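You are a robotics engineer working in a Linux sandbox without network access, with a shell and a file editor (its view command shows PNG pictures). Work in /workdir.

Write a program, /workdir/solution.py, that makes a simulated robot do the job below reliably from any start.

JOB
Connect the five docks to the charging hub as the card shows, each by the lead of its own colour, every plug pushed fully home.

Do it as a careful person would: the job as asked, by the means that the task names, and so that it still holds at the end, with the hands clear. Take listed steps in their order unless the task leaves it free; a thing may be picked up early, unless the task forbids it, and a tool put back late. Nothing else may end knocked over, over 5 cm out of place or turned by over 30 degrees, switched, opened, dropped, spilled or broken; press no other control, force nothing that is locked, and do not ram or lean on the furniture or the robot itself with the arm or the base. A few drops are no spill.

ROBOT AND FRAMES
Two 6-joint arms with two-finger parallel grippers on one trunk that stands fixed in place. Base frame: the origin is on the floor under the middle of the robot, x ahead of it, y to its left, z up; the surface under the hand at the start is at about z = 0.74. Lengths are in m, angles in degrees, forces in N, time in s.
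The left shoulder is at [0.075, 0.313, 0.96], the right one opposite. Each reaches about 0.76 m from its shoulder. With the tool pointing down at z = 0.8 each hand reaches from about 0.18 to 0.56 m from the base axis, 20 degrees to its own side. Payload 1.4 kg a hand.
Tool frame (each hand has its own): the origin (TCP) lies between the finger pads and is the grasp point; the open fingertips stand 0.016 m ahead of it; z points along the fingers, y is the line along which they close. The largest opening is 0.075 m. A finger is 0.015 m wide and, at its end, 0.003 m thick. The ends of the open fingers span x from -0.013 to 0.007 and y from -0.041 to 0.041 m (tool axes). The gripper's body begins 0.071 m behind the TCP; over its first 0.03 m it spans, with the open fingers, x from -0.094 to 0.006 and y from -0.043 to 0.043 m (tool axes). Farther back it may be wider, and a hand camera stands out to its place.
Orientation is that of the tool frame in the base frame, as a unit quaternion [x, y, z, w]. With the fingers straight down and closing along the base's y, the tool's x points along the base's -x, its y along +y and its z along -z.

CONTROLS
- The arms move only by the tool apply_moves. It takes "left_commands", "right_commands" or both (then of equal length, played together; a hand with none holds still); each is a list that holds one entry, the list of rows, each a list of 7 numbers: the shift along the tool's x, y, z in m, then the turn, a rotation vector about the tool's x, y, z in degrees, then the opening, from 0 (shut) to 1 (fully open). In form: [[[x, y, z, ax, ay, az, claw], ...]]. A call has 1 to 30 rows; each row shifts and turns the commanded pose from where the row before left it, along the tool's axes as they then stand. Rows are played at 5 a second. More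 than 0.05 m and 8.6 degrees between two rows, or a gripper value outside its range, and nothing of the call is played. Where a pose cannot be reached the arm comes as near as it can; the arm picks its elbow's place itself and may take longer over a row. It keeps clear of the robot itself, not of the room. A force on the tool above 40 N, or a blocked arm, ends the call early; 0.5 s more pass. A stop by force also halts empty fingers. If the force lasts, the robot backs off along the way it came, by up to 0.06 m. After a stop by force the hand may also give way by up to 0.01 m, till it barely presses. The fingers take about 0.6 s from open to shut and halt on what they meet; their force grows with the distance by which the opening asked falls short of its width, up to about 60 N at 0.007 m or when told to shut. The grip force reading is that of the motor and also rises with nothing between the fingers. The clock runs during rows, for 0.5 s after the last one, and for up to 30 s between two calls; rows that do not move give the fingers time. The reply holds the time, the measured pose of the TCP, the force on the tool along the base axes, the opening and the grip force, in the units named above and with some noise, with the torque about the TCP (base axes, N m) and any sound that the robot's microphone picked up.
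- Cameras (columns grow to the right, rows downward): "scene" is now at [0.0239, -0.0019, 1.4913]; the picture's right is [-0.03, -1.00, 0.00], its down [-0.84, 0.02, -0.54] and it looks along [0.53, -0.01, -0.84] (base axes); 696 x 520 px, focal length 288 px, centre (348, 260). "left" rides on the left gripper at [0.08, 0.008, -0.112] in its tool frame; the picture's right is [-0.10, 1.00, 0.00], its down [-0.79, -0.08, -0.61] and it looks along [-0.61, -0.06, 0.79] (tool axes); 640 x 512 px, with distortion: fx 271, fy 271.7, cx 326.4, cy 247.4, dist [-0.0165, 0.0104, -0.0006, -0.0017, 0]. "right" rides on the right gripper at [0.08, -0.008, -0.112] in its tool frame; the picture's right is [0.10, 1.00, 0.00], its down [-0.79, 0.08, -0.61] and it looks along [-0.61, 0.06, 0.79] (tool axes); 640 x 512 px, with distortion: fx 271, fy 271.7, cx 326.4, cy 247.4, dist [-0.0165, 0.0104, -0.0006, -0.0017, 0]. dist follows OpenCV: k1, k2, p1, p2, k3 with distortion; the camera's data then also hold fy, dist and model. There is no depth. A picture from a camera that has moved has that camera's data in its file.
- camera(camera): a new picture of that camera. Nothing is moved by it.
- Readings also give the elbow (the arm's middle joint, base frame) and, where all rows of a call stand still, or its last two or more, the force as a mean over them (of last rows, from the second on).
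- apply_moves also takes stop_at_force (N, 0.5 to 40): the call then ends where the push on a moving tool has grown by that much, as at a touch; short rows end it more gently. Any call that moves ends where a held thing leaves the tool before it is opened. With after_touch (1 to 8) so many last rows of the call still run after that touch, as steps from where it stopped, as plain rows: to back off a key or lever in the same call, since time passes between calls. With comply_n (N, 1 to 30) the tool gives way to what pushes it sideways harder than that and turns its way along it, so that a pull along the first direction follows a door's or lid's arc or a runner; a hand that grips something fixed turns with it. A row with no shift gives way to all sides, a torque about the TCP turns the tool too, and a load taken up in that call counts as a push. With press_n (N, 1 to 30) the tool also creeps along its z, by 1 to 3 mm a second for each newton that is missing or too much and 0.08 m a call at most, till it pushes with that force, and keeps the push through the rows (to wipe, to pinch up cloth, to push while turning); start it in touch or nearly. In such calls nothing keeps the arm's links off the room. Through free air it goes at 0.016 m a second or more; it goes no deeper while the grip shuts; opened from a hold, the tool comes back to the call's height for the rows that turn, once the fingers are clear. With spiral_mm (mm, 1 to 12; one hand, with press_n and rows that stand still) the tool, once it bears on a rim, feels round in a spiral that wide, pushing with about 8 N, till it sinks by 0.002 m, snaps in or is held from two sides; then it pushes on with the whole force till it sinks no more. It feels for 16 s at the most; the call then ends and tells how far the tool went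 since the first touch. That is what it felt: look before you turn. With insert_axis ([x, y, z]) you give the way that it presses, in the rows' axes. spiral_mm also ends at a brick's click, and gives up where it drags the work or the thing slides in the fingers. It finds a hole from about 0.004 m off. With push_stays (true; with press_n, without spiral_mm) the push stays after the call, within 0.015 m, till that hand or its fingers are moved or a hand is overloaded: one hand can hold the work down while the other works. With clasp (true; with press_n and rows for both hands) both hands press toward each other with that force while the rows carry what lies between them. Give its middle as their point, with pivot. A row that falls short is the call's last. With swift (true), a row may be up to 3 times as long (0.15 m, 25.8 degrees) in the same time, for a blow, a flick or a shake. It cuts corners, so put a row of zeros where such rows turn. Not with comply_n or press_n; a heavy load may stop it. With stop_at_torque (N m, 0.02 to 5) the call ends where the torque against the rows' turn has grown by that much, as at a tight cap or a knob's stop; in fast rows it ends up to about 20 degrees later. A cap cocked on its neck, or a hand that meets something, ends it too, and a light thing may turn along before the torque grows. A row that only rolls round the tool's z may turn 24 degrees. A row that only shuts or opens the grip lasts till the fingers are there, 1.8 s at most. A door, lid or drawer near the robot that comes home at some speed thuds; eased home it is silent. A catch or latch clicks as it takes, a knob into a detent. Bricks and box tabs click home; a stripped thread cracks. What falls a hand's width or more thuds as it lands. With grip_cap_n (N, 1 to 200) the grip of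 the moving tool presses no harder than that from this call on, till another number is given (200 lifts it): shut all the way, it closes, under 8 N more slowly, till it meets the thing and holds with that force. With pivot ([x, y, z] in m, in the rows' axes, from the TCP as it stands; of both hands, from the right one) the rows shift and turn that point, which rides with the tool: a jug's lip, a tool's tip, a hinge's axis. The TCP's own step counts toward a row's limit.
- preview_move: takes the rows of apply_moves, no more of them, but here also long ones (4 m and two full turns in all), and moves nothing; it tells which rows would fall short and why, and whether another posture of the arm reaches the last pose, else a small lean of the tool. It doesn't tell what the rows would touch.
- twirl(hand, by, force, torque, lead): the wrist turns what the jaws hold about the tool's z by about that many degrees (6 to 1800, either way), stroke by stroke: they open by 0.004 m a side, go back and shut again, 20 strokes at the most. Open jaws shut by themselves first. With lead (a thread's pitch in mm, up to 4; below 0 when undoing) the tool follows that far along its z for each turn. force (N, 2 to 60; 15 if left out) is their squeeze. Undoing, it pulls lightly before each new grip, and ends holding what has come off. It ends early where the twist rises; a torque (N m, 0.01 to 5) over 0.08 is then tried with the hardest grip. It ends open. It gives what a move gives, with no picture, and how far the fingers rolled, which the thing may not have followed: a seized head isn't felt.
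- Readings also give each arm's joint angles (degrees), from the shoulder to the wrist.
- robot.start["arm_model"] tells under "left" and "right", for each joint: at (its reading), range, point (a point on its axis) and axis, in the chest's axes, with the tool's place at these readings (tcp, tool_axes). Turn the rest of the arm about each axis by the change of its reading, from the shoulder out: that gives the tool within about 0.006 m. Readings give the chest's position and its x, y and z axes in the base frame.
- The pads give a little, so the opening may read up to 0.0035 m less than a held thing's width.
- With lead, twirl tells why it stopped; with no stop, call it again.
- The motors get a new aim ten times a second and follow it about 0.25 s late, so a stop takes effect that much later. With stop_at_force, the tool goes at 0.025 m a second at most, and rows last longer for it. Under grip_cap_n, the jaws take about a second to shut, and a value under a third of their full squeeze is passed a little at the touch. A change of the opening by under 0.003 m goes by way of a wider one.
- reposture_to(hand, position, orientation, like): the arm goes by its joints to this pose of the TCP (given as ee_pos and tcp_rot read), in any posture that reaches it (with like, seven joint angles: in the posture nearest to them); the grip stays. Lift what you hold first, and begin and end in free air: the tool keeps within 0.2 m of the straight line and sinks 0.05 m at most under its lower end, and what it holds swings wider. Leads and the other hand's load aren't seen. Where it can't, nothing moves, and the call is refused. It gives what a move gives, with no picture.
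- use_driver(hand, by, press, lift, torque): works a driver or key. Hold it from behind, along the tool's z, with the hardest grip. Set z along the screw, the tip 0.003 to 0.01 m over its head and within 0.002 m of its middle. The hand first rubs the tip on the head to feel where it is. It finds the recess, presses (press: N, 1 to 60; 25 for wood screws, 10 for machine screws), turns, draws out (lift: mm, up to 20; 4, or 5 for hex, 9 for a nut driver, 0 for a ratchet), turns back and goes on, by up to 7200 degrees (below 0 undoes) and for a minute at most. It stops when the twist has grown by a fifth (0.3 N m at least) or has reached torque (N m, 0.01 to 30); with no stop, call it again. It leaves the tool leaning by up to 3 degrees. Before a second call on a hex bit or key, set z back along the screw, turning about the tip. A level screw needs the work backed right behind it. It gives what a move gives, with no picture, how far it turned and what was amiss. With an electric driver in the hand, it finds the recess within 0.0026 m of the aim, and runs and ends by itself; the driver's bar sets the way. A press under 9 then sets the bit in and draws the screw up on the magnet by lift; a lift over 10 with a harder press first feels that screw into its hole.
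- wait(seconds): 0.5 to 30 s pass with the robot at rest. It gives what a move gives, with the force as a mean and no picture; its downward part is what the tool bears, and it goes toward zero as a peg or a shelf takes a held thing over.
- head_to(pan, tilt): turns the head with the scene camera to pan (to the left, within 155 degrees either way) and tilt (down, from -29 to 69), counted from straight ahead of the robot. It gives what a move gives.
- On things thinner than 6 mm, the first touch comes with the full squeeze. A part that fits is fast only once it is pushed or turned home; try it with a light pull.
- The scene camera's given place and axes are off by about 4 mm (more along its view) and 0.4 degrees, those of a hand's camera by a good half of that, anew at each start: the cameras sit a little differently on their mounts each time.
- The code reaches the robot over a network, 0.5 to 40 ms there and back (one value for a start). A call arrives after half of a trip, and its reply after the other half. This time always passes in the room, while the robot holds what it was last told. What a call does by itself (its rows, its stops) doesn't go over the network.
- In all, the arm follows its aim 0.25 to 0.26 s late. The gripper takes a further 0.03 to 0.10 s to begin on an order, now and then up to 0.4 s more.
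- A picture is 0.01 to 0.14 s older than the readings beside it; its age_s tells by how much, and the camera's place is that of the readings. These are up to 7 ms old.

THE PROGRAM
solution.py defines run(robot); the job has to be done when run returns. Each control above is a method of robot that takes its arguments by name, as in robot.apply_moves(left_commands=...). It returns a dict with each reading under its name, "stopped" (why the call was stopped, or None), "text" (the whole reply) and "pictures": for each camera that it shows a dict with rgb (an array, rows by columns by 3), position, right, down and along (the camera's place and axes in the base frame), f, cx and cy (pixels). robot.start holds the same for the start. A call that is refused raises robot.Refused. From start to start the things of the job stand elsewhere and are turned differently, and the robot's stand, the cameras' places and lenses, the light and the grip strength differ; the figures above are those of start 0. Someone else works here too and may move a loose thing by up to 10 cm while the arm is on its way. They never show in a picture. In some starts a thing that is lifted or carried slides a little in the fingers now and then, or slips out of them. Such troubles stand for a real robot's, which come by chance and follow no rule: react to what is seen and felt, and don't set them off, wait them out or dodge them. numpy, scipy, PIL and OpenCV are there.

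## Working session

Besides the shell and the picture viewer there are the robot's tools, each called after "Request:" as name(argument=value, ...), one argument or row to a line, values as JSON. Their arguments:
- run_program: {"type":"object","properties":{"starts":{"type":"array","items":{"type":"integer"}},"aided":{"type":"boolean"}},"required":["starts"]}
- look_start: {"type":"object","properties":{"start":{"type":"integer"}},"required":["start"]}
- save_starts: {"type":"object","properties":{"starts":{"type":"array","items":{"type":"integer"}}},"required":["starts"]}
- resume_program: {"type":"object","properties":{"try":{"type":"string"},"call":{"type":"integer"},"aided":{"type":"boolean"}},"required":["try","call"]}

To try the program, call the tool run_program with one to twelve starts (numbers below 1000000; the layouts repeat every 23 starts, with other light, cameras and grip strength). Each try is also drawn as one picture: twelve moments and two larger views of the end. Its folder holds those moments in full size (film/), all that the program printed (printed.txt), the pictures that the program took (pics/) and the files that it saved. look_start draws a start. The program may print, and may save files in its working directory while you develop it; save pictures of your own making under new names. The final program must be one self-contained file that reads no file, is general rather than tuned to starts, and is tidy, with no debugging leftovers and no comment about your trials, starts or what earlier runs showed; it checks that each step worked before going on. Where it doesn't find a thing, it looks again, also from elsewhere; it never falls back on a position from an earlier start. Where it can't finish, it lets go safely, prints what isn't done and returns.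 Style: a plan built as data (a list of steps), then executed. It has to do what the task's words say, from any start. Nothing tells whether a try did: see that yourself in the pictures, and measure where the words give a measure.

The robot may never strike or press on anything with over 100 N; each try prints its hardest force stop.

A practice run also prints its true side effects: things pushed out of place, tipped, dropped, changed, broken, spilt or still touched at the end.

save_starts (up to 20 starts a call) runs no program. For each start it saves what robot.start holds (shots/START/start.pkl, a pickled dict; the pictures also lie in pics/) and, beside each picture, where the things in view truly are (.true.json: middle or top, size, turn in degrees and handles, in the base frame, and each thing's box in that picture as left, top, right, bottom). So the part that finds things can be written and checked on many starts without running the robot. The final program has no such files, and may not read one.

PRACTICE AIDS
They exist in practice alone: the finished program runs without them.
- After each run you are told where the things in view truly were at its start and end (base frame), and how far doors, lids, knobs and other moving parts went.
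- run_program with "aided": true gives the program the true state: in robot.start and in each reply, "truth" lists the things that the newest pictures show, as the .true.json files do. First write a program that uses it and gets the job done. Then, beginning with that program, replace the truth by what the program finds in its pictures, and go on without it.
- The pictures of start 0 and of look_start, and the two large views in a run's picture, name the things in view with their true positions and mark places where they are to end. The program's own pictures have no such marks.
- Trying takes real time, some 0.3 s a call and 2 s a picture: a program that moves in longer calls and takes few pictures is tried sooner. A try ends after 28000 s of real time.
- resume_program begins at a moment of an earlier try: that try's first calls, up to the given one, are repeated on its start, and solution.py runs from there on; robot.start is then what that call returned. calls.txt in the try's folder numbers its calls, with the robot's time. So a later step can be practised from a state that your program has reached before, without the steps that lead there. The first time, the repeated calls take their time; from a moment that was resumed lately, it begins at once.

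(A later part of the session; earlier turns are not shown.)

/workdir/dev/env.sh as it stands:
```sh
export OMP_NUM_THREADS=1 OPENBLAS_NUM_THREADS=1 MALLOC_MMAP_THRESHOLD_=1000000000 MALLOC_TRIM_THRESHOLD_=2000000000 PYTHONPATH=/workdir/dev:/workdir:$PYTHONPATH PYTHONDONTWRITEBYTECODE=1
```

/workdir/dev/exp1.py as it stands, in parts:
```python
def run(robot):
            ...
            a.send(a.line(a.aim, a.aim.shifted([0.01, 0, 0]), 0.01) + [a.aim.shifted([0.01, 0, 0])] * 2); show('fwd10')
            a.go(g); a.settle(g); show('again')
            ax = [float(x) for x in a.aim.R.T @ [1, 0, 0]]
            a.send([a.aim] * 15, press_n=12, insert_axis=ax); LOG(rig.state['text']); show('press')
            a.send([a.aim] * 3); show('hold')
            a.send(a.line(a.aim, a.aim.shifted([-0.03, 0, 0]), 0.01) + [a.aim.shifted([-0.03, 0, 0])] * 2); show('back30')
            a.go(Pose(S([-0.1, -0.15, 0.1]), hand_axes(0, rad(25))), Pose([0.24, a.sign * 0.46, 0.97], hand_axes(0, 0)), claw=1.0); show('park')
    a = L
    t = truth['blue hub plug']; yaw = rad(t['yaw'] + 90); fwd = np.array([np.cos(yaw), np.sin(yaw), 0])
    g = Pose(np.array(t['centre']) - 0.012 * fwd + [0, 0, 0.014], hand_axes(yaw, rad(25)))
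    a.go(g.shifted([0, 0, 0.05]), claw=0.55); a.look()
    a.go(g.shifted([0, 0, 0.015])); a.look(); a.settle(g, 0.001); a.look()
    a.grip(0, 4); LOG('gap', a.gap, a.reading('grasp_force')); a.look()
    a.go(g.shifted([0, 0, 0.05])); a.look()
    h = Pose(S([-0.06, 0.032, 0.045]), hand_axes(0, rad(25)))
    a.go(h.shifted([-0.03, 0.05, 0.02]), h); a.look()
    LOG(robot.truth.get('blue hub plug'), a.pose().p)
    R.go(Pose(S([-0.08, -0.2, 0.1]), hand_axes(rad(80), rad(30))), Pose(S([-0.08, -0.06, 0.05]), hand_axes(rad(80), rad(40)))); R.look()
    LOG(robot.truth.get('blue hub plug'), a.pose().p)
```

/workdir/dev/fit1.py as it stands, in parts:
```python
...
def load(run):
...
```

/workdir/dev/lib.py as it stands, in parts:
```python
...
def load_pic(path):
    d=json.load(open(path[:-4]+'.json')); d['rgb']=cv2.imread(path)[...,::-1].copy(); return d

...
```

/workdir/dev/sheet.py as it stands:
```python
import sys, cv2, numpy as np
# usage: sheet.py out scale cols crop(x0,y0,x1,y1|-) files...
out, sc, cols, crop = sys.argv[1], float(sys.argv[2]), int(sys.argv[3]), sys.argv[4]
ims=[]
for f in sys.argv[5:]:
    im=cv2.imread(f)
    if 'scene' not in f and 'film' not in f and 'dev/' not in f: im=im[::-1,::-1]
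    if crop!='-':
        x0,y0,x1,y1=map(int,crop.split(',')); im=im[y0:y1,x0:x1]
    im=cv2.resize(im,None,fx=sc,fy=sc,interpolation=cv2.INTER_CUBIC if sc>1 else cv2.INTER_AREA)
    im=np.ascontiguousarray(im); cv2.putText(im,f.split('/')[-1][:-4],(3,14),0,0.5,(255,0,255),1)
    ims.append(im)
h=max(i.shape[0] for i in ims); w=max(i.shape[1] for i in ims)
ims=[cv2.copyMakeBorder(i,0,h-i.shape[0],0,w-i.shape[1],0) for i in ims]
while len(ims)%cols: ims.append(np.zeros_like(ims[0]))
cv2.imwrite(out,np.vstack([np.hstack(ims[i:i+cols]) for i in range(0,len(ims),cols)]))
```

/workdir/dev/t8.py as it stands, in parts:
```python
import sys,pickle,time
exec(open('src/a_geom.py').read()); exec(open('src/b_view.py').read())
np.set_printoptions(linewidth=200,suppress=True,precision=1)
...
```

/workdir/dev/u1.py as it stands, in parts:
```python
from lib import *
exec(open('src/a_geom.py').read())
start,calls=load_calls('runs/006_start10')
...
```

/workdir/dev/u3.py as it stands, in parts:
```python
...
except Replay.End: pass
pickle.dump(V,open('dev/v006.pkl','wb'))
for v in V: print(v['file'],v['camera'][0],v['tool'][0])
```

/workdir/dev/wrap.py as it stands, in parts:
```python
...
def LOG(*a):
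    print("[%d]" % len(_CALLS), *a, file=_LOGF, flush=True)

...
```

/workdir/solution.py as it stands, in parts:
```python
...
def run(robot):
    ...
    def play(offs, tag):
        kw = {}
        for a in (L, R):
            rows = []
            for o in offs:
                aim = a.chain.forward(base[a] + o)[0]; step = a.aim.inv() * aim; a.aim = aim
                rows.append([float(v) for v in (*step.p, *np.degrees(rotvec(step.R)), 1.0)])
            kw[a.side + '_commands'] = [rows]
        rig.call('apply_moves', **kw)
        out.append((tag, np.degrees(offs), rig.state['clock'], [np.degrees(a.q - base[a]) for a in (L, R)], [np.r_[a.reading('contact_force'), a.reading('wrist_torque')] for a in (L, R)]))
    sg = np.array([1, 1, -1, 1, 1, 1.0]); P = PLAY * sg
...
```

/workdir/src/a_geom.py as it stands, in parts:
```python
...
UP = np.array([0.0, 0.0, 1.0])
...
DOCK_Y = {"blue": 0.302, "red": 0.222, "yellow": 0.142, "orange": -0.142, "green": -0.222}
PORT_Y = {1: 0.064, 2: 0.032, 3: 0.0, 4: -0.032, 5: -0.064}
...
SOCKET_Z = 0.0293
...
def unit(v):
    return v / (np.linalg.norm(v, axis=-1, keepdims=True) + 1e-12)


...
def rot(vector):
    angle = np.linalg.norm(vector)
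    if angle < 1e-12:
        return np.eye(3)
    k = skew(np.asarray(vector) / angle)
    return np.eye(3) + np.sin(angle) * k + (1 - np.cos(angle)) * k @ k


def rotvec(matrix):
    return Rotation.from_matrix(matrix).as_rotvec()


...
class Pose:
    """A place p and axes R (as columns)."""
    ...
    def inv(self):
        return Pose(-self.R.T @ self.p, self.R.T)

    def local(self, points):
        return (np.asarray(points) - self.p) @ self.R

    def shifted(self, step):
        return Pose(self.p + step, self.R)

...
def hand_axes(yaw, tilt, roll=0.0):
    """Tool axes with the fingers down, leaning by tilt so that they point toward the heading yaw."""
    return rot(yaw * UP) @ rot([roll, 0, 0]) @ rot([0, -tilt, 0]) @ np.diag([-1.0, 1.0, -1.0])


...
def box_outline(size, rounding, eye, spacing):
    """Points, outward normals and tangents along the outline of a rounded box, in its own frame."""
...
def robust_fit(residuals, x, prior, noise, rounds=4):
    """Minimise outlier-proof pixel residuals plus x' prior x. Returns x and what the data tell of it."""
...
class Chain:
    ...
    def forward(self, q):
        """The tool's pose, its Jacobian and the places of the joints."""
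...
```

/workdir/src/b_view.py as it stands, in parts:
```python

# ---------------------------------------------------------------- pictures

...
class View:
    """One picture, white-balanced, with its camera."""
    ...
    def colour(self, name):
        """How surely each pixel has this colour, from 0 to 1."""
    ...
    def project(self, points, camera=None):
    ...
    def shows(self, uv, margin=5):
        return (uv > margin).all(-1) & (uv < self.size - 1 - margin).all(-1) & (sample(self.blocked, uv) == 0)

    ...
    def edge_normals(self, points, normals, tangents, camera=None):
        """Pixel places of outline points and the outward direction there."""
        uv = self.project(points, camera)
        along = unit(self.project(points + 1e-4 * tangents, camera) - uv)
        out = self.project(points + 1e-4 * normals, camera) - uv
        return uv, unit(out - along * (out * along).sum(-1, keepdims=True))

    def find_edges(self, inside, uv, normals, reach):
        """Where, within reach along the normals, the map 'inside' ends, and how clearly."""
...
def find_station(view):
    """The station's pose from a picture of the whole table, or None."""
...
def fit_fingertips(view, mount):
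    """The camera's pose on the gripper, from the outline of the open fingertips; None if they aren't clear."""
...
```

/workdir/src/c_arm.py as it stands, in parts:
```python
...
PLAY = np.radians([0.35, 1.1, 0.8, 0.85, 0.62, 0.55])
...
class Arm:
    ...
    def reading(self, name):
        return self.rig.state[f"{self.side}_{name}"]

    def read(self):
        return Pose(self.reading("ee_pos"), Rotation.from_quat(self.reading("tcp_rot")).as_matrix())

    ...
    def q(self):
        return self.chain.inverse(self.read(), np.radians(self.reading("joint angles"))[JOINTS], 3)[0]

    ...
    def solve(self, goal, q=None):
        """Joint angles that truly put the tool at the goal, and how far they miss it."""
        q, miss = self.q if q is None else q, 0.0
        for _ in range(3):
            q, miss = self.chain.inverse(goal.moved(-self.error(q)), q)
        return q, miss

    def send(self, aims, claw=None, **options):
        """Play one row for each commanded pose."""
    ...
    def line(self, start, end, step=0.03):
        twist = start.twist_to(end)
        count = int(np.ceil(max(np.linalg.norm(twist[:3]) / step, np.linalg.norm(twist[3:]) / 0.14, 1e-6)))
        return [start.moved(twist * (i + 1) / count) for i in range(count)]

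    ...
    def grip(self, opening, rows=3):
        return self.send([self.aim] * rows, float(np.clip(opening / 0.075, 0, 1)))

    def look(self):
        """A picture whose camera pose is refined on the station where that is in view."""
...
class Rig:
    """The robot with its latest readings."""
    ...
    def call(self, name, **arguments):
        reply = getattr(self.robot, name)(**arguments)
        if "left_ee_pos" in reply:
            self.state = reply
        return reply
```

View /workdir/dev/v.png

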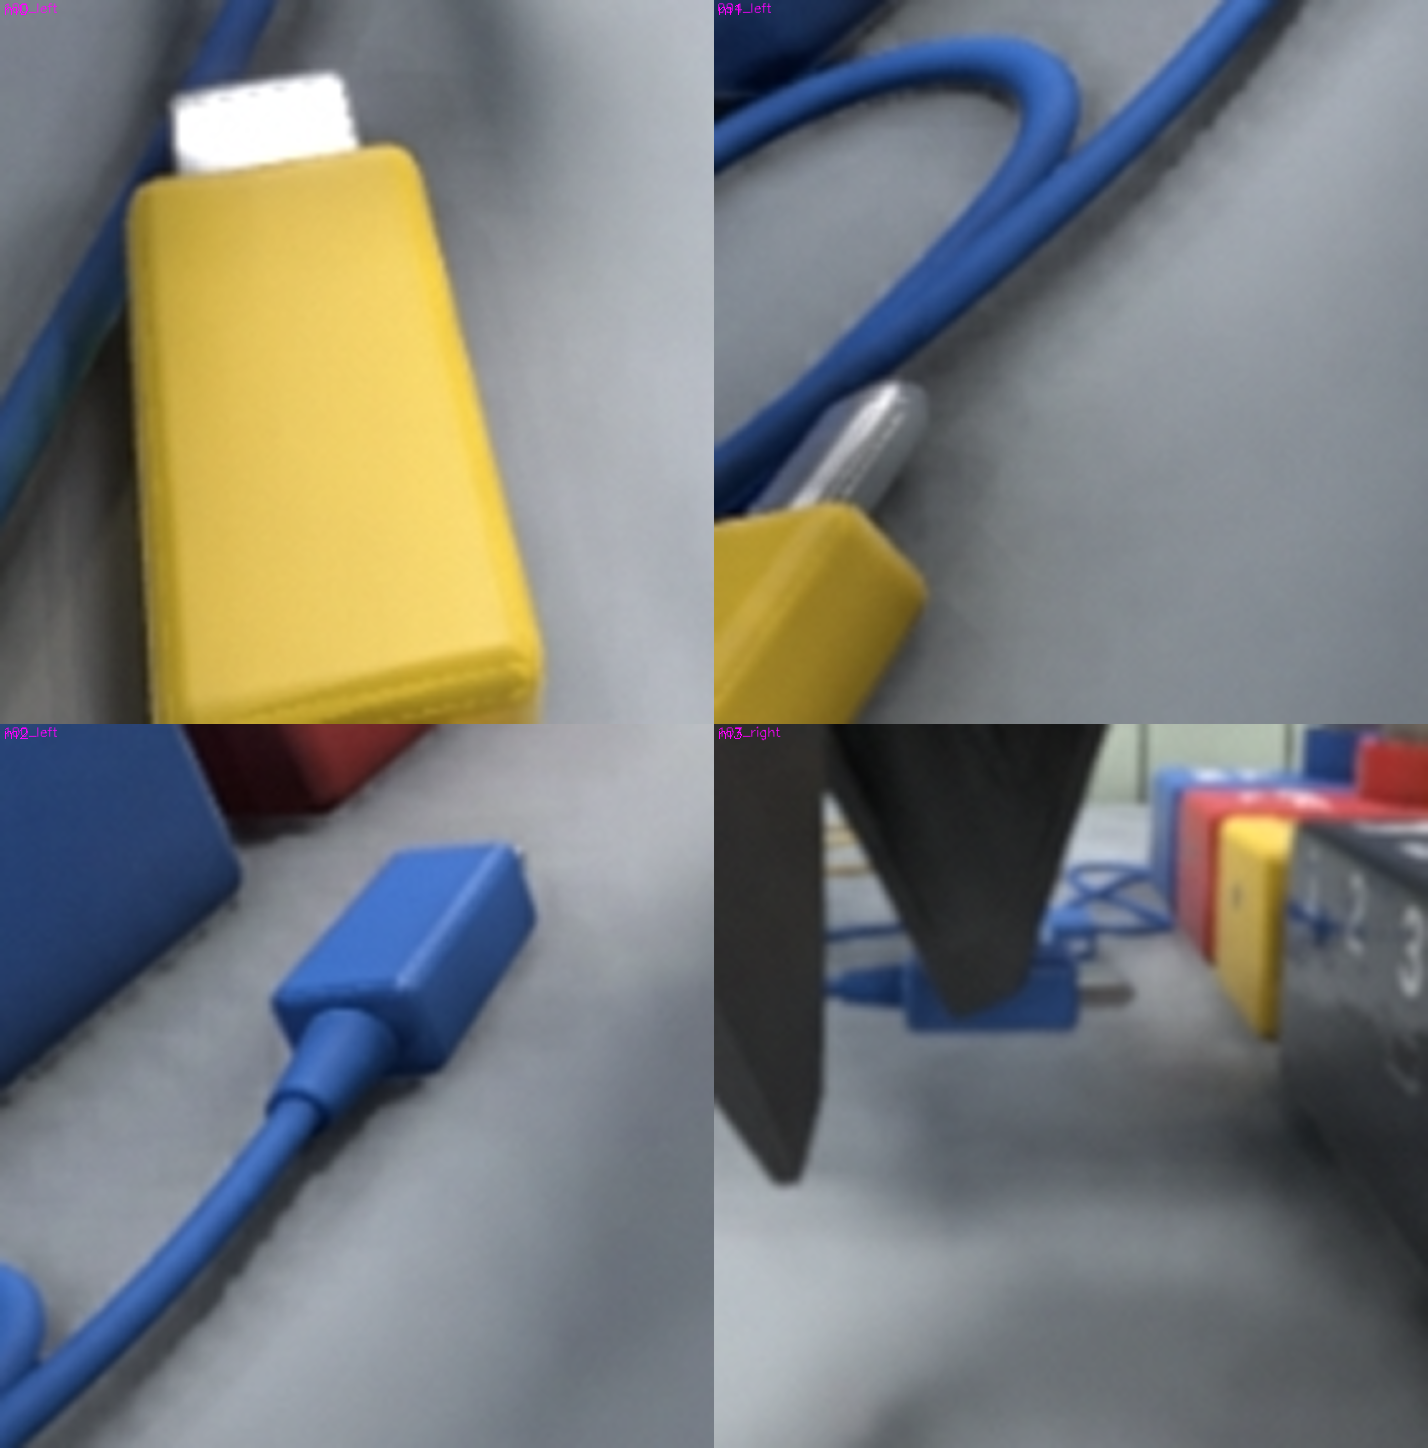

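```bash
cd /workdir; . dev/env.sh; cat > dev/u4.py <<'EOF'
from lib import *
exec(open('src/a_geom.py').read()); exec(open('src/b_view.py').read())
V={os.path.basename(v['file'])[:3]:v for v in pickle.load(open('dev/v006.pkl','rb'))}
def getview(k):
    d=V[k]; v=View(load_pic(d['file'])); v.camera=Pose(*d['camera']); return v
def outline(size,r,pose,cam):
    P,N,T=box_outline(size,r,pose.local(cam.p),0.0015)
    keep=~((P[:,0]<-size[0]/2+0.002)&(np.abs(P[:,1])<0.005))
    return P[keep],N[keep],T[keep]
def fit(keys,col,c0,yaw0,size0,tag):
    views=[getview(k) for k in keys]
    n=len(views)
    def unpack(x,i):
        size=size0+x[:3]; r=0.0015+x[3]
        p=np.r_[c0[:2]+x[4:6],0.74+size[2]/2]+x[7+3*i:10+3*i]
        return size,r,Pose(p,rot((yaw0+x[6])*UP))
    x=np.zeros(7+3*n)
    prior=np.diag(1/np.r_[[0.003]*3,0.0005,0.01,0.01,0.1,[0.0015,0.0015,0.0005]*n]**2)
    for reach in (10,6,3,2):
        data=[]
        for i,v in enumerate(views):
            size,r,pose=unpack(x,i); P,N,T=outline(size,r,pose,v.camera)
            uv,out=v.edge_normals(pose(P),N@pose.R.T,T@pose.R.T)
            seen,clear=v.find_edges(v.colour(col),uv,out,reach)
            k=(clear>0.5)&v.shows(uv)
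            half=size/2-r
            data.append(((P[k]-r*N[k])/half,N[k],seen[k],out[k]))
        def res(y):
            o=[]
            for i,(v,(U,N,seen,out)) in enumerate(zip(views,data)):
                size,r,pose=unpack(y,i)
                o.append(((v.project(pose(U*(size/2-r)+r*N))-seen)*out).sum(1))
            return np.concatenate(o)
        x,info=robust_fit(res,x,prior,max(0.4,reach/5))
    print(tag,'size',(size0+x[:3])*1000,'r',1.5+x[3]*1000,'c',c0[:2]+x[4:6],'yaw',np.degrees(yaw0+x[6]),'res',np.median(np.abs(res(x))),len(res(x)),(x[7:]*1000).round(1), 'sd',np.sqrt(np.diag(np.linalg.inv(info+prior)))[:4]*1000)
def go(keys,col,c,yaw,w,tongue,tag):
    yaw=np.radians(yaw+90); c=np.array(c)-tongue/2*np.array([np.cos(yaw),np.sin(yaw)])
    fit(keys,col,c,yaw,np.array([0.028,w,0.012]),tag); print('   truth body centre',c,np.degrees(yaw))
go(['089','092','094','097'],'blue',[0.363,0.21],-174,0.018,0.009,'blue hub')
go(['089','092','094','097','100'],'blue',[0.446,0.22],-174,0.014,0.006,'blue dock')
go(['089','092','094','097','100'],'yellow',[0.357,0.294],-170,0.018,0.009,'yellow hub')
go(['089','092','094'],'yellow',[0.44,0.308],-170,0.014,0.010,'yellow dock')
EOF
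python dev/u4.py
```

```text
blue hub size [26.345  17.6651 11.9487] r 1.5339117308752852 c [0.3655 0.2169] yaw -84.58021785475552 res 0.08330988374739196 171 [ 0.7  0.2  0.1  0.4 -0.1 -0.1 -0.4 -0.2 -0.  -0.7  0.2 -0. ] sd [1.0698 0.1448 0.9234 0.4947]
   truth body centre [0.3625 0.2145] -84.0
blue dock size [27.3489 13.6158 11.4768] r 1.4906182155460967 c [0.4486 0.2247] yaw -84.39342925523026 res 0.05197499464833226 243 [ 0.5 -0.1  0.   0.3 -0.3  0.  -0.1 -0.  -0.  -0.3  0.2 -0.  -0.4  0.3  0. ] sd [0.3333 0.3044 0.3389 0.4849]
   truth body centre [0.4457 0.223 ] -84.0
yellow hub size [26.4722 17.5529 12.8826] r 1.4922498620387958 c [0.3599 0.2998] yaw -79.97837392474294 res 0.1280038886856649 193 [ 1.1  0.  -0.1  1.  -0.5  0.1 -0.1 -0.1  0.1 -0.4  0.4 -0.1 -1.5  0.2  0. ] sd [0.5825 0.1861 0.8371 0.483 ]
   truth body centre [0.3562 0.2984] -80.0
yellow dock size [27.5731 13.6016 11.5591] r 1.5244321475000446 c [0.4426 0.3141] yaw -79.84547456986898 res 0.058645735765024624 60 [ 0.4 -0.1  0.   0.   0.   0.  -0.4  0.1 -0.1] sd [0.4706 0.3133 0.3846 0.493 ]
   truth body centre [0.4391 0.3129] -80.0
```

```bash
cd /workdir; . dev/env.sh; cat > dev/exp3.py <<'EOF'

PLUG_SIZE = {"hub": np.array([0.0274, 0.0176, 0.0116]), "dock": np.array([0.0274, 0.0136, 0.0116])}
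TONGUE = {"wide": 0.0095, "flat": 0.0065, "round": 0.0105}
KP = np.array([80, 80, 80, 10, 10, 10.0])

def fit_plug(view, colour, kind, pose, prior, reaches):
    size, x = PLUG_SIZE[kind], np.zeros(6)
    def placed(y): return pose * Pose(y[:3], rot(y[3:]))
    for reach in reaches:
        now = placed(x)
        P, N, T = box_outline(size, 0.0015, now.local(view.camera.p), 0.001)
        keep = ~((P[:, 0] < -size[0] / 2 + 0.002) & (np.abs(P[:, 1]) < 0.005))
        P, N, T = P[keep], N[keep], T[keep]
        uv, out = view.edge_normals(now(P), N @ now.R.T, T @ now.R.T)
        seen, clear = view.find_edges(view.colour(colour), uv, out, reach)
        k = clear > 0.4
        def res(y): return ((view.project(placed(y)(P)) - seen) * out).sum(1)[k]
        x, info = robust_fit(res, x, prior, max(0.4, reach / 5))
    return placed(x), (np.abs(res(x)) < 0.6).sum() / len(P), x

def _run1(robot):
    rig = Rig(robot); L, R = rig.arms['left'], rig.arms['right']
    for a in (L, R): a.go(Pose([0.24, a.sign * 0.46, 0.97], hand_axes(0, 0)))
    rig.call('head_to', pan=0, tilt=58)
    rig.station = S = find_station(View(rig.call('camera', camera='scene')['pictures']['scene']))
    rad = np.radians
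    a = L
    a.go(Pose(S([-0.13, a.sign * 0.1, 0.14]), hand_axes(0, rad(20))), Pose(S([-0.11, a.sign * 0.02, 0.03]), hand_axes(0, rad(20))))
    v = View(rig.call('camera', camera=a.side)['pictures'][a.side]); a.mount = fit_fingertips(v, a.mount)
    a.look()
    a.go(Pose(S([-0.10, a.sign * 0.2, 0.10]), hand_axes(-a.sign * rad(40), rad(15)))); a.look()
    def grasp(col, kind, tongue):
        t = robot.truth['%s %s plug' % (col, kind)]; yaw = rad(t['yaw'] + 90); fwd = np.array([np.cos(yaw), np.sin(yaw), 0])
        plug = Pose(np.array(t['centre']) - tongue / 2 * fwd + S.p - [0.48, -0.07, 0.74], rot(yaw * UP))
        def gp(): return Pose(plug([-0.0075, 0, 0.0135]), hand_axes(plug.yaw, rad(25)))
        flat = np.diag(1 / np.array([0.004, 0.004, 0.0007, 0.01, 0.01, 0.05]) ** 2)
        a.go(gp().shifted([0, 0, 0.06]), claw=0.5); a.go(gp().shifted([0, 0, 0.015])); v = a.look()
        plug, ok, x = fit_plug(v, col, kind, plug, flat, (10, 6, 3, 2)); LOG('plug', ok, x[:3] * 1000, np.degrees(x[3:]))
        a.go(gp()); v = a.look()
        plug, ok, x = fit_plug(v, col, kind, plug, flat, (6, 3, 2)); LOG('plug', ok, x[:3] * 1000, np.degrees(x[3:]), 'tool', plug.local(a.pose().p) * 1000)
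        a.grip(0, 4); LOG('gap', a.gap, a.reading('grasp_force'))
        held = a.pose().inv() * plug; held.p[1] = 0
        yaxis = np.array([0, 1.0, 0]); xaxis = unit(held.R[:, 0] * [1, 0, 1]); held.R = np.c_[xaxis, yaxis, np.cross(xaxis, yaxis)]
        a.go(gp().shifted([0, 0, 0.04]))
        return held
    def inhand(v, col, kind, held):
        pr = np.diag(1 / np.array([0.002, 0.001, 0.001, 0.02, 0.03, 0.02]) ** 2)
        p, ok, x = fit_plug(v, col, kind, v.tool * held, pr, (5, 3, 2)); LOG('held', '%.2f' % ok, (x[:3] * 1000).round(2), np.degrees(x[3:]).round(2))
        return v.tool.inv() * p
    def trials(col, kind, tongue, y, offsets):
        held = grasp(col, kind, tongue)
        held = inhand(a.look(), col, kind, held)
        tipP = Pose([PLUG_SIZE[kind][0] / 2 + tongue, 0, 0])
        sock = S * Pose([0, y, SOCKET_Z])
        def goal(x, dy=0, dz=0): return sock * Pose([x, dy, dz]) * (held * tipP).inv()
        def tip(): return sock.inv() * a.pose() * held * tipP
        def show(tag): t = tip(); LOG(tag, 'tip', (t.p * 1000).round(1), np.degrees(rotvec(t.R)).round(1), 'F', a.reading('contact_force'), 'gap', a.gap)
        def push_aim(g, F, q_from):
            q = a.solve(g)[0]; tool, jac, _ = a.chain.forward(q)
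            f = sock.R[:, 0] * F; r = tool.R @ (held * tipP).p
            return a.chain.forward(q + a.middle + PLAY * np.clip((q - q_from) / 0.004, -1, 1) + jac.T @ np.r_[f, np.cross(r, f)] / KP)[0]
        a.go(goal(-0.06, 0, 0.02), goal(-0.03)); v = a.look(); inhand(v, col, kind, held) if kind == 'dock' else None
        if kind == 'hub': held = inhand(v, col, kind, held)
        for n, (mode, dy, dz) in enumerate(offsets):
            LOG('--- trial', col, kind, mode, dy, dz)
            dy, dz = dy / 1000, dz / 1000
            a.go(goal(-0.02, dy, dz)); a.go(goal(-0.005, dy, dz), step=0.005); a.look(); show('front')
            q0 = a.solve(goal(-0.02, dy, dz))[0]
            if mode == 'push':
                for x in (-0.003, -0.001, 0.001, 0.003, 0.006, 0.009):
                    a.send([push_aim(goal(x, dy, dz), 0, q0)] * 2); show('x%.0f' % (x * 1000))
                for F in (3, 6, 9, 12, 16):
                    aim = push_aim(goal(min(tip().p[0] + 0.003, tongue), dy, dz), F, q0)
                    a.send(a.line(a.aim, aim, 0.01) + [aim]); show('F%d' % F)
                v = a.look(); show('end'); inhand(v, col, kind, held)
                aim = push_aim(goal(tip().p[0], *tip().p[1:]), 0, a.q); a.send(a.line(a.aim, aim, 0.02) + [aim]); show('relax')
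            else:
                ax = [float(x) for x in a.aim.R.T @ sock.R[:, 0]]
                a.send([a.aim] * 10, press_n=15, spiral_mm=4, insert_axis=ax); show('spiral')
                v = a.look(); show('end'); inhand(v, col, kind, held)
                while a.reading('contact_force')[0] < -1.5:
                    a.send([a.aim.shifted([-0.012, 0, 0])] * 2); show('ease')
                a.aim = a.chain.forward(a.q + a.middle)[0]
            if n == len(offsets) - 1: break
            for F in (0, -3, -6, -9, -12, -16, -20):
                t = tip().p
                if t[0] < 0: break
                aim = push_aim(goal(t[0] - 0.006, *t[1:]), F, a.q); a.send(a.line(a.aim, aim, 0.02) + [aim]); show('pull%d' % F)
            a.go(goal(-0.04))
            if mode != 'push':
                p = a.read(); t0 = rig.state['clock']
                rig.call('reposture_to', hand=a.side, position=[float(x) for x in p.p], orientation=[float(x) for x in Rotation.from_matrix(p.R).as_quat()], like=a.reading('joint angles'))
                a.aim = p; LOG('reposture', rig.state['clock'] - t0, (a.read().p - p.p) * 1000)
            v = a.look(); h = inhand(v, col, kind, held)
            if kind == 'hub': held = h
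        a.grip(PLUG_SIZE[kind][1] + 0.008); show('open')
        p = a.pose(); a.go(p.shifted([-0.01, 0, 0.03]), p.shifted([-0.05, 0, 0.05])); a.look()
        LOG(robot.truth.get('%s %s plug' % (col, kind)))
        a.go(Pose([0.24, a.sign * 0.46, 0.97], hand_axes(0, 0)), claw=1.0); rig.call('camera', camera='scene')
    trials('blue', 'hub', TONGUE['wide'], PORT_Y[2], [('push', 0, 0), ('spiral', 1.5, -1), ('push', 1, -1), ('spiral', -2, -2), ('push', -1, 1), ('spiral', 0, 0)])
    trials('blue', 'dock', TONGUE['flat'], DOCK_Y['blue'], [('push', 0, 0), ('spiral', 1.5, -1), ('push', 1, -1), ('spiral', 0, 0)])
run = _run1
EOF
cat src/a_geom.py src/b_view.py src/c_arm.py dev/exp3.py dev/wrap.py > solution.py
```

```text
(no output)
```

Request:
run_program(
  starts=[10],
  aided=true,
)

```text
start 10: the program ran to its end; ended at 308 s after 203 calls; force stops 0; side effects: porch salt mill tipped; porch salt mill was pushed out of place; picture: runs/008_start10/film.png
truly, at the start (base frame, m): blue charging lead middle [0.434, 0.321, 0.744]; blue hub plug middle [0.363, 0.21, 0.746], turned -174.0 degrees; blue dock plug middle [0.446, 0.22, 0.746], turned -174.0 degrees; red charging lead middle [0.699, 0.454, 0.742]; red hub plug middle [0.642, 0.357, 0.746], turned 172.0 degrees; red dock plug middle [0.726, 0.346, 0.746], turned 172.0 degrees; yellow charging lead middle [0.38, 0.403, 0.742]; yellow hub plug middle [0.357, 0.294, 0.746], turned -170.0 degrees; yellow dock plug middle [0.44, 0.308, 0.746], turned -170.0 degrees; green charging lead middle [0.483, -0.504, 0.742]; green hub plug middle [0.39, -0.441, 0.746], turned 34.0 degrees; green dock plug middle [0.46, -0.394, 0.746], turned 34.0 degrees; orange charging lead middle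 [0.601, -0.487, 0.742]; orange hub plug middle [0.522, -0.408, 0.746], turned 23.0 degrees; orange dock plug middle [0.599, -0.376, 0.746], turned 23.0 degrees; cordless wine opener middle [0.559, -0.292, 0.875], turned -90.0 degrees
truly, at the end (base frame, m): blue charging lead middle [0.429, 0.154, 0.743]; blue hub plug middle [0.465, -0.031, 0.764], turned -115.0 degrees; blue dock plug middle [0.441, 0.122, 0.746], turned -179.0 degrees; red charging lead middle [0.699, 0.454, 0.742]; red hub plug middle [0.642, 0.357, 0.746], turned 172.0 degrees; red dock plug middle [0.726, 0.346, 0.746], turned 172.0 degrees; yellow charging lead middle [0.361, 0.302, 0.742]; yellow hub plug middle [0.294, 0.263, 0.746], turned 170.0 degrees; yellow dock plug middle [0.395, 0.108, 0.746], turned -180.0 degrees; green charging lead middle [0.483, -0.504, 0.742]; green hub plug middle [0.39, -0.441, 0.746], turned 34.0 degrees; green dock plug middle [0.46, -0.394, 0.746], turned 34.0 degrees; orange charging lead middle [0.601, -0.487, 0.742]; orange hub plug middle [0.522, -0.408, 0.746], turned 23.0 degrees; orange dock plug middle [0.599, -0.376, 0.746], turned 23.0 degrees; cordless wine opener middle [0.559, -0.292, 0.875], turned -90.0 degrees
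```

```bash
cd /workdir; grep -v "\] fix" runs/008_start10/log.txt | cut -c1-260 | head -130
```

```text
[12] plug 0.8292682926829268 [-1.5925  0.5886 -0.1634] [ 0.0629 -0.0284 -0.439 ]
[14] plug 0.6341463414634146 [-0.154  -0.2837  0.249 ] [0.1177 0.0144 0.446 ] tool [-9.654  -0.3089 12.3196]
[15] gap 0.0171 59.2
[17] held 0.29 [ 1.38 -0.46 -1.  ] [ 0.3  -0.16 -1.22]
[19] held 0.87 [0.63 0.25 0.01] [ 0.11 -2.13  0.82]
[19] --- trial blue hub push 0 0
[22] front tip [-5.3  1.4  2.6] [0.2 0.2 0.4] F [-2.9, 1.9, -0.1] gap 0.0171
[23] x-3 tip [-3.7  1.6  1.2] [0.3 0.3 0.4] F [-3.0, 1.6, -0.3] gap 0.0171
[24] x-1 tip [-2.8  2.5  1. ] [0.2 0.4 0.2] F [-2.8, 2.6, -0.1] gap 0.0171
[25] x1 tip [0.6 1.4 2. ] [-0.   0.2  0.2] F [-2.3, 2.4, -0.9] gap 0.0171
[26] x3 tip [1.6 1.6 0.9] [ 0.3  0.5 -0.1] F [-2.1, 2.7, -0.3] gap 0.0171
[27] x6 tip [2.1 1.7 0.7] [ 0.3  0.9 -0.2] F [-3.6, 1.1, 0.8] gap 0.0171
[28] x9 tip [2.4 1.6 0.5] [ 0.6  1.2 -0.4] F [-3.8, 1.6, 1.4] gap 0.0171
[29] F3 tip [3.8 1.6 0.9] [ 0.4  1.2 -0.2] F [-4.2, 0.7, -0.4] gap 0.0171
[30] F6 tip [6.6 1.3 1.1] [0.3 0.8 0. ] F [-5.6, 0.8, -1.3] gap 0.0171
[31] F9 tip [9.1 1.4 1.2] [0.  0.4 0.1] F [-11.3, 3.1, -1.3] gap 0.0171
[32] F12 tip [11.1  1.7  1.6] [-0.   0.2  0.2] F [-13.0, 0.9, -1.5] gap 0.0171
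[33]    !! apply_moves None ['heard: snap']
[33] F16 tip [16.3  2.4  1.5] [-0.4 -0.5  0.7] F [-17.7, 1.5, -2.2] gap 0.0171
[34] end tip [13.5  0.6  0.4] [-0.7  0.   0.8] F [-17.7, 1.5, -2.2] gap 0.0171
[34] held 0.74 [-0.41  0.07 -0.23] [-0.05  0.54  0.26]
[35] relax tip [ 7.8 -1.5 -0.6] [-0.3  1.1 -0.3] F [-3.3, 2.6, -0.5] gap 0.0171
[36] pull0 tip [ 5.8 -3.5  0.6] [-0.3 -0.6  0. ] F [3.7, -1.9, 1.0] gap 0.0171
[37] pull-3 tip [ 3.2 -3.6  0. ] [-0.4 -0.2  0.1] F [5.8, -1.8, -1.1] gap 0.0171
[38] pull-6 tip [ 1.9 -3.9 -0.5] [-0.2 -0.2  0.2] F [9.6, -2.5, 0.3] gap 0.0171
[39]    !! apply_moves None ['heard: pop']
[39] pull-9 tip [-52.7  -3.1 -13.7] [ 2.4  7.9 -3.2] F [-0.3, -0.8, 0.3] gap 0.0171
[41] held 0.93 [ 0.27  0.07 -0.25] [ 0.09 -0.73 -0.01]
[41] --- trial blue hub spiral 1.5 -1
[44] front tip [-5.6  2.3  1.6] [-0.1  0.1 -0.1] F [-3.5, 2.1, 0.5] gap 0.0171
[45]    !! apply_moves None ["left hand out of reach, approached as far as the arm can: row 10 (row 10: the arm can't take that pose from this posture; short by 0.0 m and 0.0 degrees)", 'the left tool went since the first touch: [0.0036, 0.0014, 0.0039]']
[45] spiral tip [11.3  0.  -0.3] [ 0.6 11.4 -4.1] F [-9.2, -0.6, 2.9] gap 0.0171
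[46] end tip [ 5.2 -0.2  0.4] [ 0.5 11.8 -4.5] F [-9.2, -0.6, 2.9] gap 0.0171
[46] held 0.77 [-0.04 -0.13 -0.42] [-0.18  0.98  0.52]
[47] ease tip [ 4.3 -0.1  1.5] [-0.6 10.3 -4.6] F [-5.0, -4.1, 3.9] gap 0.0171
[48] ease tip [3.1 0.3 1.2] [-1.4  9.1 -4.3] F [-1.0, -4.8, 2.7] gap 0.0171
[49] pull0 tip [4.3 0.7 1.7] [ 0.6 -1.8  0.2] F [-3.6, -3.2, 2.2] gap 0.0171
[50] pull-3 tip [3.6 0.6 1.8] [ 0.4 -1.8  0.5] F [-0.2, -3.1, 0.4] gap 0.0171
[51] pull-6 tip [1.9 0.9 1.1] [ 0.5 -1.3  0.3] F [0.4, -1.0, -1.1] gap 0.0171
[52] pull-9 tip [-2.3 -1.4  0.7] [ 0.2 -1.   0.9] F [4.7, -3.5, 2.1] gap 0.0171
[54] reposture 0.8000000000000114 [ 0.8  0.4 -0.9]
[55] held 0.85 [-0.66  0.03 -0.17] [-0.35  0.8   0.12]
[55] --- trial blue hub push 1 -1
[58] front tip [-6.4  0.6  2.4] [-0.1  0.   0.1] F [-2.6, 2.7, 0.6] gap 0.0171
[59] x-3 tip [-4.   2.2  1.1] [0.1 0.1 0.2] F [-3.1, 2.7, -0.2] gap 0.0171
[60] x-1 tip [-3.   1.   1.8] [-0.  0.  0.] F [-2.2, 2.0, -0.3] gap 0.0171
[61] x1 tip [-0.3  2.8  1. ] [0.1 0.  0.2] F [-2.7, 2.6, 0.8] gap 0.0171
[62] x3 tip [1.6 1.2 1.7] [0. 0. 0.] F [-3.2, 2.7, 0.4] gap 0.0171
[63] x6 tip [1.5 0.9 0.6] [ 0.   0.5 -0.1] F [-2.7, 2.8, -0.4] gap 0.0171
[64] x9 tip [1.9 1.1 0.4] [ 0.1  1.  -0.3] F [-3.0, 1.9, 0.3] gap 0.0171
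[65] F3 tip [3.2 1.6 0.8] [ 0.2  0.7 -0.2] F [-4.8, 0.1, 0.3] gap 0.0171
[66] F6 tip [6.1 1.2 1. ] [-0.1  0.4  0. ] F [-7.3, 1.1, -1.4] gap 0.0171
[67] F9 tip [9.4 1.5 1.2] [0.  0.2 0.1] F [-12.1, 2.1, -0.2] gap 0.0171
[68] F12 tip [10.6  1.7  1.3] [ 0.  -0.1  0. ] F [-11.4, 1.0, -1.7] gap 0.0171
[69]    !! apply_moves None ['heard: snap']
[69] F16 tip [16.1  2.2  1.4] [-0.5 -0.7  0.5] F [-18.3, 2.8, -1.0] gap 0.0171
[70] end tip [12.6  0.5  0.5] [-0.6 -0.2  0.6] F [-18.3, 2.8, -1.0] gap 0.0171
[70] held 0.73 [ 0.21 -0.04 -0.19] [0.02 0.86 0.23]
[71] relax tip [ 6.7 -1.3 -0.6] [-0.1  0.9 -0.4] F [-3.4, 2.5, -0.6] gap 0.0171
[72] pull0 tip [ 4.7 -3.7  0.5] [-0.2 -0.5  0.1] F [3.3, -2.2, 0.2] gap 0.0171
[73] pull-3 tip [ 1.9 -4.2 -0.1] [-0.5 -0.5  0.4] F [7.5, -1.7, -0.1] gap 0.0171
[74] pull-6 tip [ 0.5 -3.9 -0.2] [-0.7 -0.9  0.2] F [9.3, -0.9, -2.1] gap 0.0171
[75]    !! apply_moves None ['heard: pop']
[75] pull-9 tip [-51.5  -6.2  -9.3] [ 2.3  7.8 -3.5] F [-0.1, -1.2, -1.0] gap 0.0171
[77] held 0.94 [ 1.07 -0.08 -0.32] [ 0.07 -0.17  0.02]
[77] --- trial blue hub spiral -2 -2
[80] front tip [-7.5 -3.2  1.2] [-0.2  0.1 -0. ] F [-2.7, 2.4, 0.2] gap 0.0171
[81]    !! apply_moves None ["left hand out of reach, approached as far as the arm can: row 10 (row 10: the arm can't take that pose from this posture; short by 0.0 m and 0.0 degrees)", 'the left tool went since the first touch: [0.0028, 0.003, -0.0017]']
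[81] spiral tip [  2.8   1.6 -13.3] [ 2.7 13.7 -3.4] F [-9.5, -0.7, -0.3] gap 0.0171
[82] end tip [  2.   -2.5 -12.5] [ 2.6 14.  -3.6] F [-9.5, -0.7, -0.3] gap 0.0171
[82] held 0.90 [-0.29 -0.02 -0.12] [-0.01  1.13 -0.04]
[83] ease tip [  4.4  -2.7 -14.7] [ 2.2 12.5 -3.6] F [-2.8, -2.9, 1.7] gap 0.0171
[84] ease tip [  3.2   1.9 -16.1] [ 2.2 10.7 -3.4] F [-0.2, -4.9, 0.4] gap 0.0171
[85] pull0 tip [  3.   12.2 -18.7] [ 2.3 -1.2  0.3] F [-2.3, -1.6, 0.7] gap 0.0171
[86] pull-3 tip [  2.3  14.4 -20.6] [ 1.  -1.9  0.4] F [-0.3, -2.5, 0.1] gap 0.0171
[87] pull-6 tip [ -0.2  18.8 -22.7] [ 1.2 -0.8  0.4] F [2.1, -2.2, -0.4] gap 0.0171
[89] reposture 0.8000000000000114 [-0.1  0.6 -0.9]
[90] held 0.77 [-0.14 -0.03 -0.13] [-0.02 -0.52 -0.01]
[90] --- trial blue hub push -1 1
[93] front tip [-7.7 -1.2  3.9] [-0.1  0.1 -0.1] F [-2.6, 2.9, -0.1] gap 0.0171
[94] x-3 tip [-4.6 -0.6  3.9] [-0.   0.1 -0.2] F [-2.7, 2.5, 0.2] gap 0.0171
[95] x-1 tip [-3.5 -0.2  3.4] [-0.   0.1 -0.2] F [-3.0, 2.7, 0.0] gap 0.0171
[96] x1 tip [ 0.1 -0.4  4.1] [-0.   0.1 -0.2] F [-2.1, 2.9, 0.6] gap 0.0171
[97] x3 tip [ 1.8 -0.3  3.8] [-0.   0.1 -0.2] F [-3.4, 2.9, -0.2] gap 0.0171
[98] x6 tip [ 2.6 -0.7  2.7] [-0.   0.5 -0.3] F [-3.4, 2.2, 0.1] gap 0.0171
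[99] x9 tip [ 3.1 -0.6  0.9] [ 0.2  1.2 -0.5] F [-3.3, 1.8, 0.4] gap 0.0171
[100] F3 tip [ 4.7 -0.1  1.4] [ 0.1  1.  -0.1] F [-3.9, 0.9, -1.1] gap 0.0171
[101] F6 tip [7.  0.6 1.3] [0.1 0.7 0.1] F [-6.2, 1.0, -1.2] gap 0.0171
[102] F9 tip [10.   0.9  1.5] [-0.1  0.4  0.2] F [-12.2, 3.7, -1.1] gap 0.0171
[103] F12 tip [11.4  1.3  1.6] [-0.1  0.2  0.3] F [-11.2, 0.7, -2.0] gap 0.0171
[104]    !! apply_moves None ['heard: snap']
[104] F16 tip [16.7  1.7  1.7] [-0.4 -0.5  0.7] F [-15.8, 1.3, -1.4] gap 0.0171
[105] end tip [13.3  0.3  0.7] [-0.5 -0.1  0.7] F [-15.8, 1.3, -1.4] gap 0.0171
[105] held 0.76 [-0.62  0.02 -0.11] [0.04 1.57 0.24]
[106] relax tip [ 7.7 -1.2 -0.4] [-0.2  0.9 -0.4] F [-2.5, 1.4, 0.1] gap 0.0171
[107] pull0 tip [ 5.7 -3.3  0.6] [-0.3 -0.4 -0.2] F [2.7, -2.3, 0.0] gap 0.0171
[108] pull-3 tip [ 2.9 -3.4  0.1] [-0.3 -0.2  0. ] F [5.0, -1.8, -2.5] gap 0.0171
[109] pull-6 tip [ 1.7 -3.8  0.3] [-0.3 -0.4  0.1] F [8.9, -2.8, 0.6] gap 0.0171
[110]    !! apply_moves None ['heard: pop']
[110] pull-9 tip [-17.7  -3.1  -1.9] [ 0.7  2.7 -0.7] F [3.5, -1.8, 1.3] gap 0.0171
[112] held 0.89 [ 0.49  0.01 -0.38] [0.05 1.14 0.2 ]
[112] --- trial blue hub spiral 0 0
[115] front tip [-6.9 -0.3  4. ] [-0.3 -0.2 -0.1] F [-3.1, 3.3, -0.3] gap 0.0171
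[116]    !! apply_moves None ["left hand out of reach, approached as far as the arm can: row 10 (row 10: the arm can't take that pose from this posture; short by 0.0 m and 0.0 degrees)", 'the left tool went since the first touch: [0.0039, 0.0017, 0.006]']
[116] spiral tip [ 9.6 -1.5 -0.2] [ 3.4 11.1 -2.6] F [-8.6, 1.1, -0.1] gap 0.0171
[117] end tip [ 4.7 -0.7 -0. ] [ 3.4 11.5 -2.8] F [-8.6, 1.1, -0.1] gap 0.0171
[117] held 0.73 [-0.42  0.01  0.02] [-0.02  1.34  0.08]
[118] ease tip [14.6 -9.9 14.8] [ 0.3  7.8 -2.8] F [-3.0, -1.3, 4.4] gap 0.0171
[119] ease tip [ 2.4 -0.5  0.6] [ 1.9  9.  -2.6] F [-3.2, -0.7, 0.5] gap 0.0171
[120] ease tip [ 1.9 -0.3  1. ] [ 1.5  6.8 -2. ] F [0.6, -3.6, 0.5] gap 0.0171
[121] open tip [13.3 -0.9  3.5] [ 1.9  4.  -1.4] F [1.1, -1.0, 0.2] gap 0.0257
[123] {'name': 'blue hub plug', 'centre': [0.465, -0.031, 0.764], 'size': [0.018, 0.012, 0.037], 'yaw': -115.0, 'tilt': 110, 'foot_top_z': [0.751, 0.777]}
[128] plug 0.8918918918918919 [-0.6477  0.0875 -0.527 ] [-0.2184  0.071   0.0073]
[130] plug 0.7432432432432432 [ 0.8614 -0.1337 -0.2697] [-0.1316 -0.0031  0.2522] tool [-5.1098 12.2214 25.2993]
[131] gap 0.0 45.7
[133] held 0.00 [0. 0. 0.] [0. 0. 0.]
[135] held 0.04 [-1.96 -0.   -0.79] [-0.06  0.39  0.04]
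[135] --- trial blue dock push 0 0
[138] front tip [ 9.4 -5.  10.1] [-1.2 -4.8  1.3] F [-1.7, 0.1, -0.5] gap 0.0
[139] x-3 tip [10.6 -5.   9.8] [-1.1 -4.6  1.3] F [-2.6, 0.1, 1.1] gap 0.0
[140] x-1 tip [12.4 -5.2 10.5] [-1.  -4.6  1.3] F [-2.3, 0.7, 1.2] gap 0.0
[141] x1 tip [14.3 -4.6 10.4] [-1.  -4.6  1.3] F [-1.8, -0.3, 0.1] gap 0.0
[142] x3 tip [16.9 -4.5 11.4] [-1.  -4.7  1.2] F [-2.4, 0.7, -0.4] gap 0.0
[143] x6 tip [19.1 -4.6 11.1] [-1.  -4.6  1.3] F [-2.0, 0.1, 1.0] gap 0.0
[144] x9 tip [22.9 -3.9 12.2] [-1.1 -4.8  1.1] F [-2.2, 0.4, 0.7] gap 0.0
[145] F3 tip [37.3 -4.7 19. ] [-1.8 -8.   1.5] F [-1.2, 0.5, -0.1] gap 0.0
[146] F6 tip [57.  -6.9 30.6] [ -2.4 -12.2   1.7] F [-2.3, -0.2, -0.9] gap 0.0
[147] F9 tip [79.7 -7.9 46.6] [ -2.9 -17.6   1.7] F [-0.9, -0.4, -0.6] gap 0.0
[148] F12 tip [102.6 -10.1  70.1] [ -3.6 -23.5   2.1] F [-0.2, 0.1, 1.6] gap 0.0
[149] F16 tip [128.9  -7.2  99.2] [ -3.9 -30.5   3.2] F [0.3, -0.3, -1.4] gap 0.0
```

View /workdir/runs/008_start10/film.png

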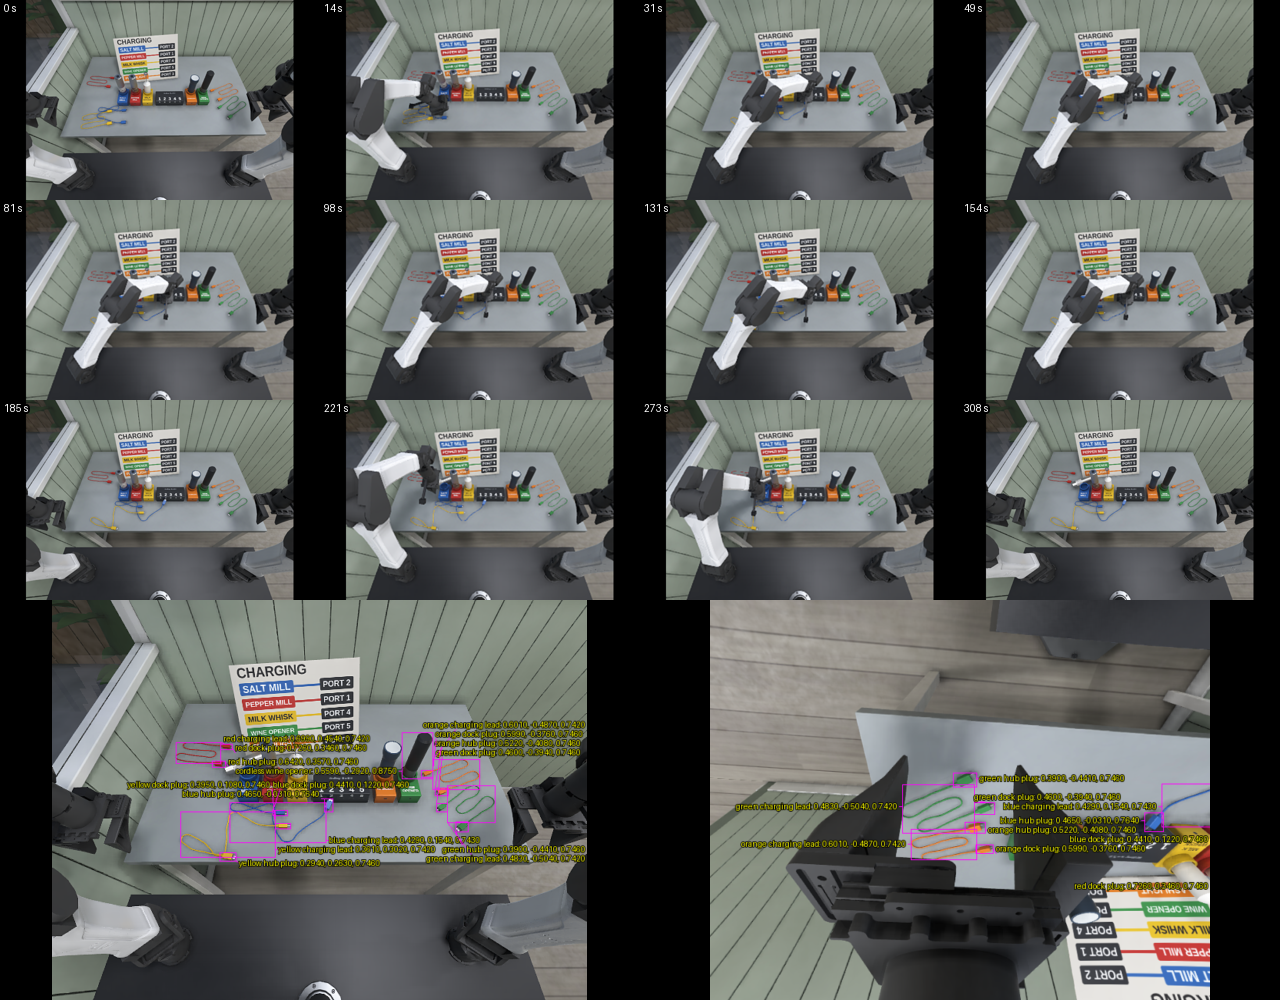

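```bash
cd /workdir; . dev/env.sh; grep "\] fix" runs/008_start10/log.txt | head -24; ls runs/008_start10/pics/*.png | head -30 | xargs -n1 basename | tr '\n' ' '; P=runs/008_start10/pics; F=$(ls $P/*_left.png | sed -n '9,16p'); python dev/sheet.py dev/v.png 3 4 250,200,370,340 $F
```

```text
[7] fix left 137 [ 7.6 -2.3  7.4] [-2.34 -1.86  1.05] chi 2.2
[9] fix left 101 [-2.4 -3.5  0.2] [-0.41  0.13 -0.23] chi 6.3
[12] fix left 83 [-0.3 -1.4  0.7] [-0.09  0.12  0.2 ] chi 1.2
[14] fix left 78 [-0.5 -0.6  0.3] [0.08 0.18 0.17] chi 0.7
[17] fix left 112 [ 0.7 -0.  -0.3] [-0.16  0.09  0.16] chi 0.8
[19] fix left 160 [-2.  -0.5  0.1] [-0.04 -0.43 -0.3 ] chi 4.0
[22] fix left 124 [-1.3 -0.2  1. ] [ 0.02 -0.34 -0.02] chi 2.5
[34] fix left 54 [-3.6 -1.8 -0.2] [-0.22  0.28  0.07] chi 10.8
[41] fix left 162 [ 1.4  2.1 -1.4] [ 0.18 -0.22 -0.01] chi 6.0
[44] fix left 122 [-0.3  0.   0.8] [-0.16 -0.33 -0.12] chi 1.7
[46] fix left 133 [-6.2  0.1  1.3] [-0.19  0.15 -0.38] chi 23.5
[55] fix left 118 [ 1.   1.  -0.2] [ 0.01 -0.22 -0.23] chi 2.2
[58] fix left 121 [ 0.4 -0.2  0.3] [-0.05 -0.23 -0.08] chi 0.7
[70] fix left 58 [-3.1 -1.9 -0.4] [-0.13  0.31  0.01] chi 10.1
[77] fix left 165 [ 1.5  1.7 -1.3] [ 0.21 -0.17 -0.01] chi 5.3
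[80] fix left 127 [0.4 0.1 0.4] [-0.03 -0.25 -0.1 ] chi 0.9
[82] fix left 116 [-0.5 -3.8  1.3] [-0.12  0.16 -0.3 ] chi 11.5
[90] fix left 137 [ 1.6  1.6 -0.3] [ 0.07 -0.19  0.  ] chi 3.9
[93] fix left 129 [0.3 0.2 0.4] [-0.06 -0.21 -0.  ] chi 0.6
[105] fix left 60 [-3.  -1.1 -0.3] [-0.16  0.3  -0.02] chi 8.1
[112] fix left 163 [ 2.   1.8 -1.3] [ 0.18 -0.1   0.1 ] chi 6.7
[115] fix left 133 [ 0.5 -0.   0.4] [-0.1  -0.25 -0.05] chi 0.9
[117] fix left 126 [-4.4  0.9  0.6] [-0.08  0.21 -0.15] chi 13.7
[123] fix left 191 [ 0.8  0.6 -0.9] [-0.03  0.06 -0.01] chi 1.3
000_left.png 000_right.png 000_scene.png 004_scene.png 007_left.png 008_left.png 010_left.png 014_left.png 016_left.png 020_left.png 022_left.png 026_left.png 040_left.png 048_left.png 052_left.png 055_left.png 065_left.png 069_left.png 083_left.png 091_left.png 095_left.png 098_left.png 107_left.png 110_left.png 124_left.png 132_left.png 135_left.png 138_left.png 144_left.png 147_scene.png 
```

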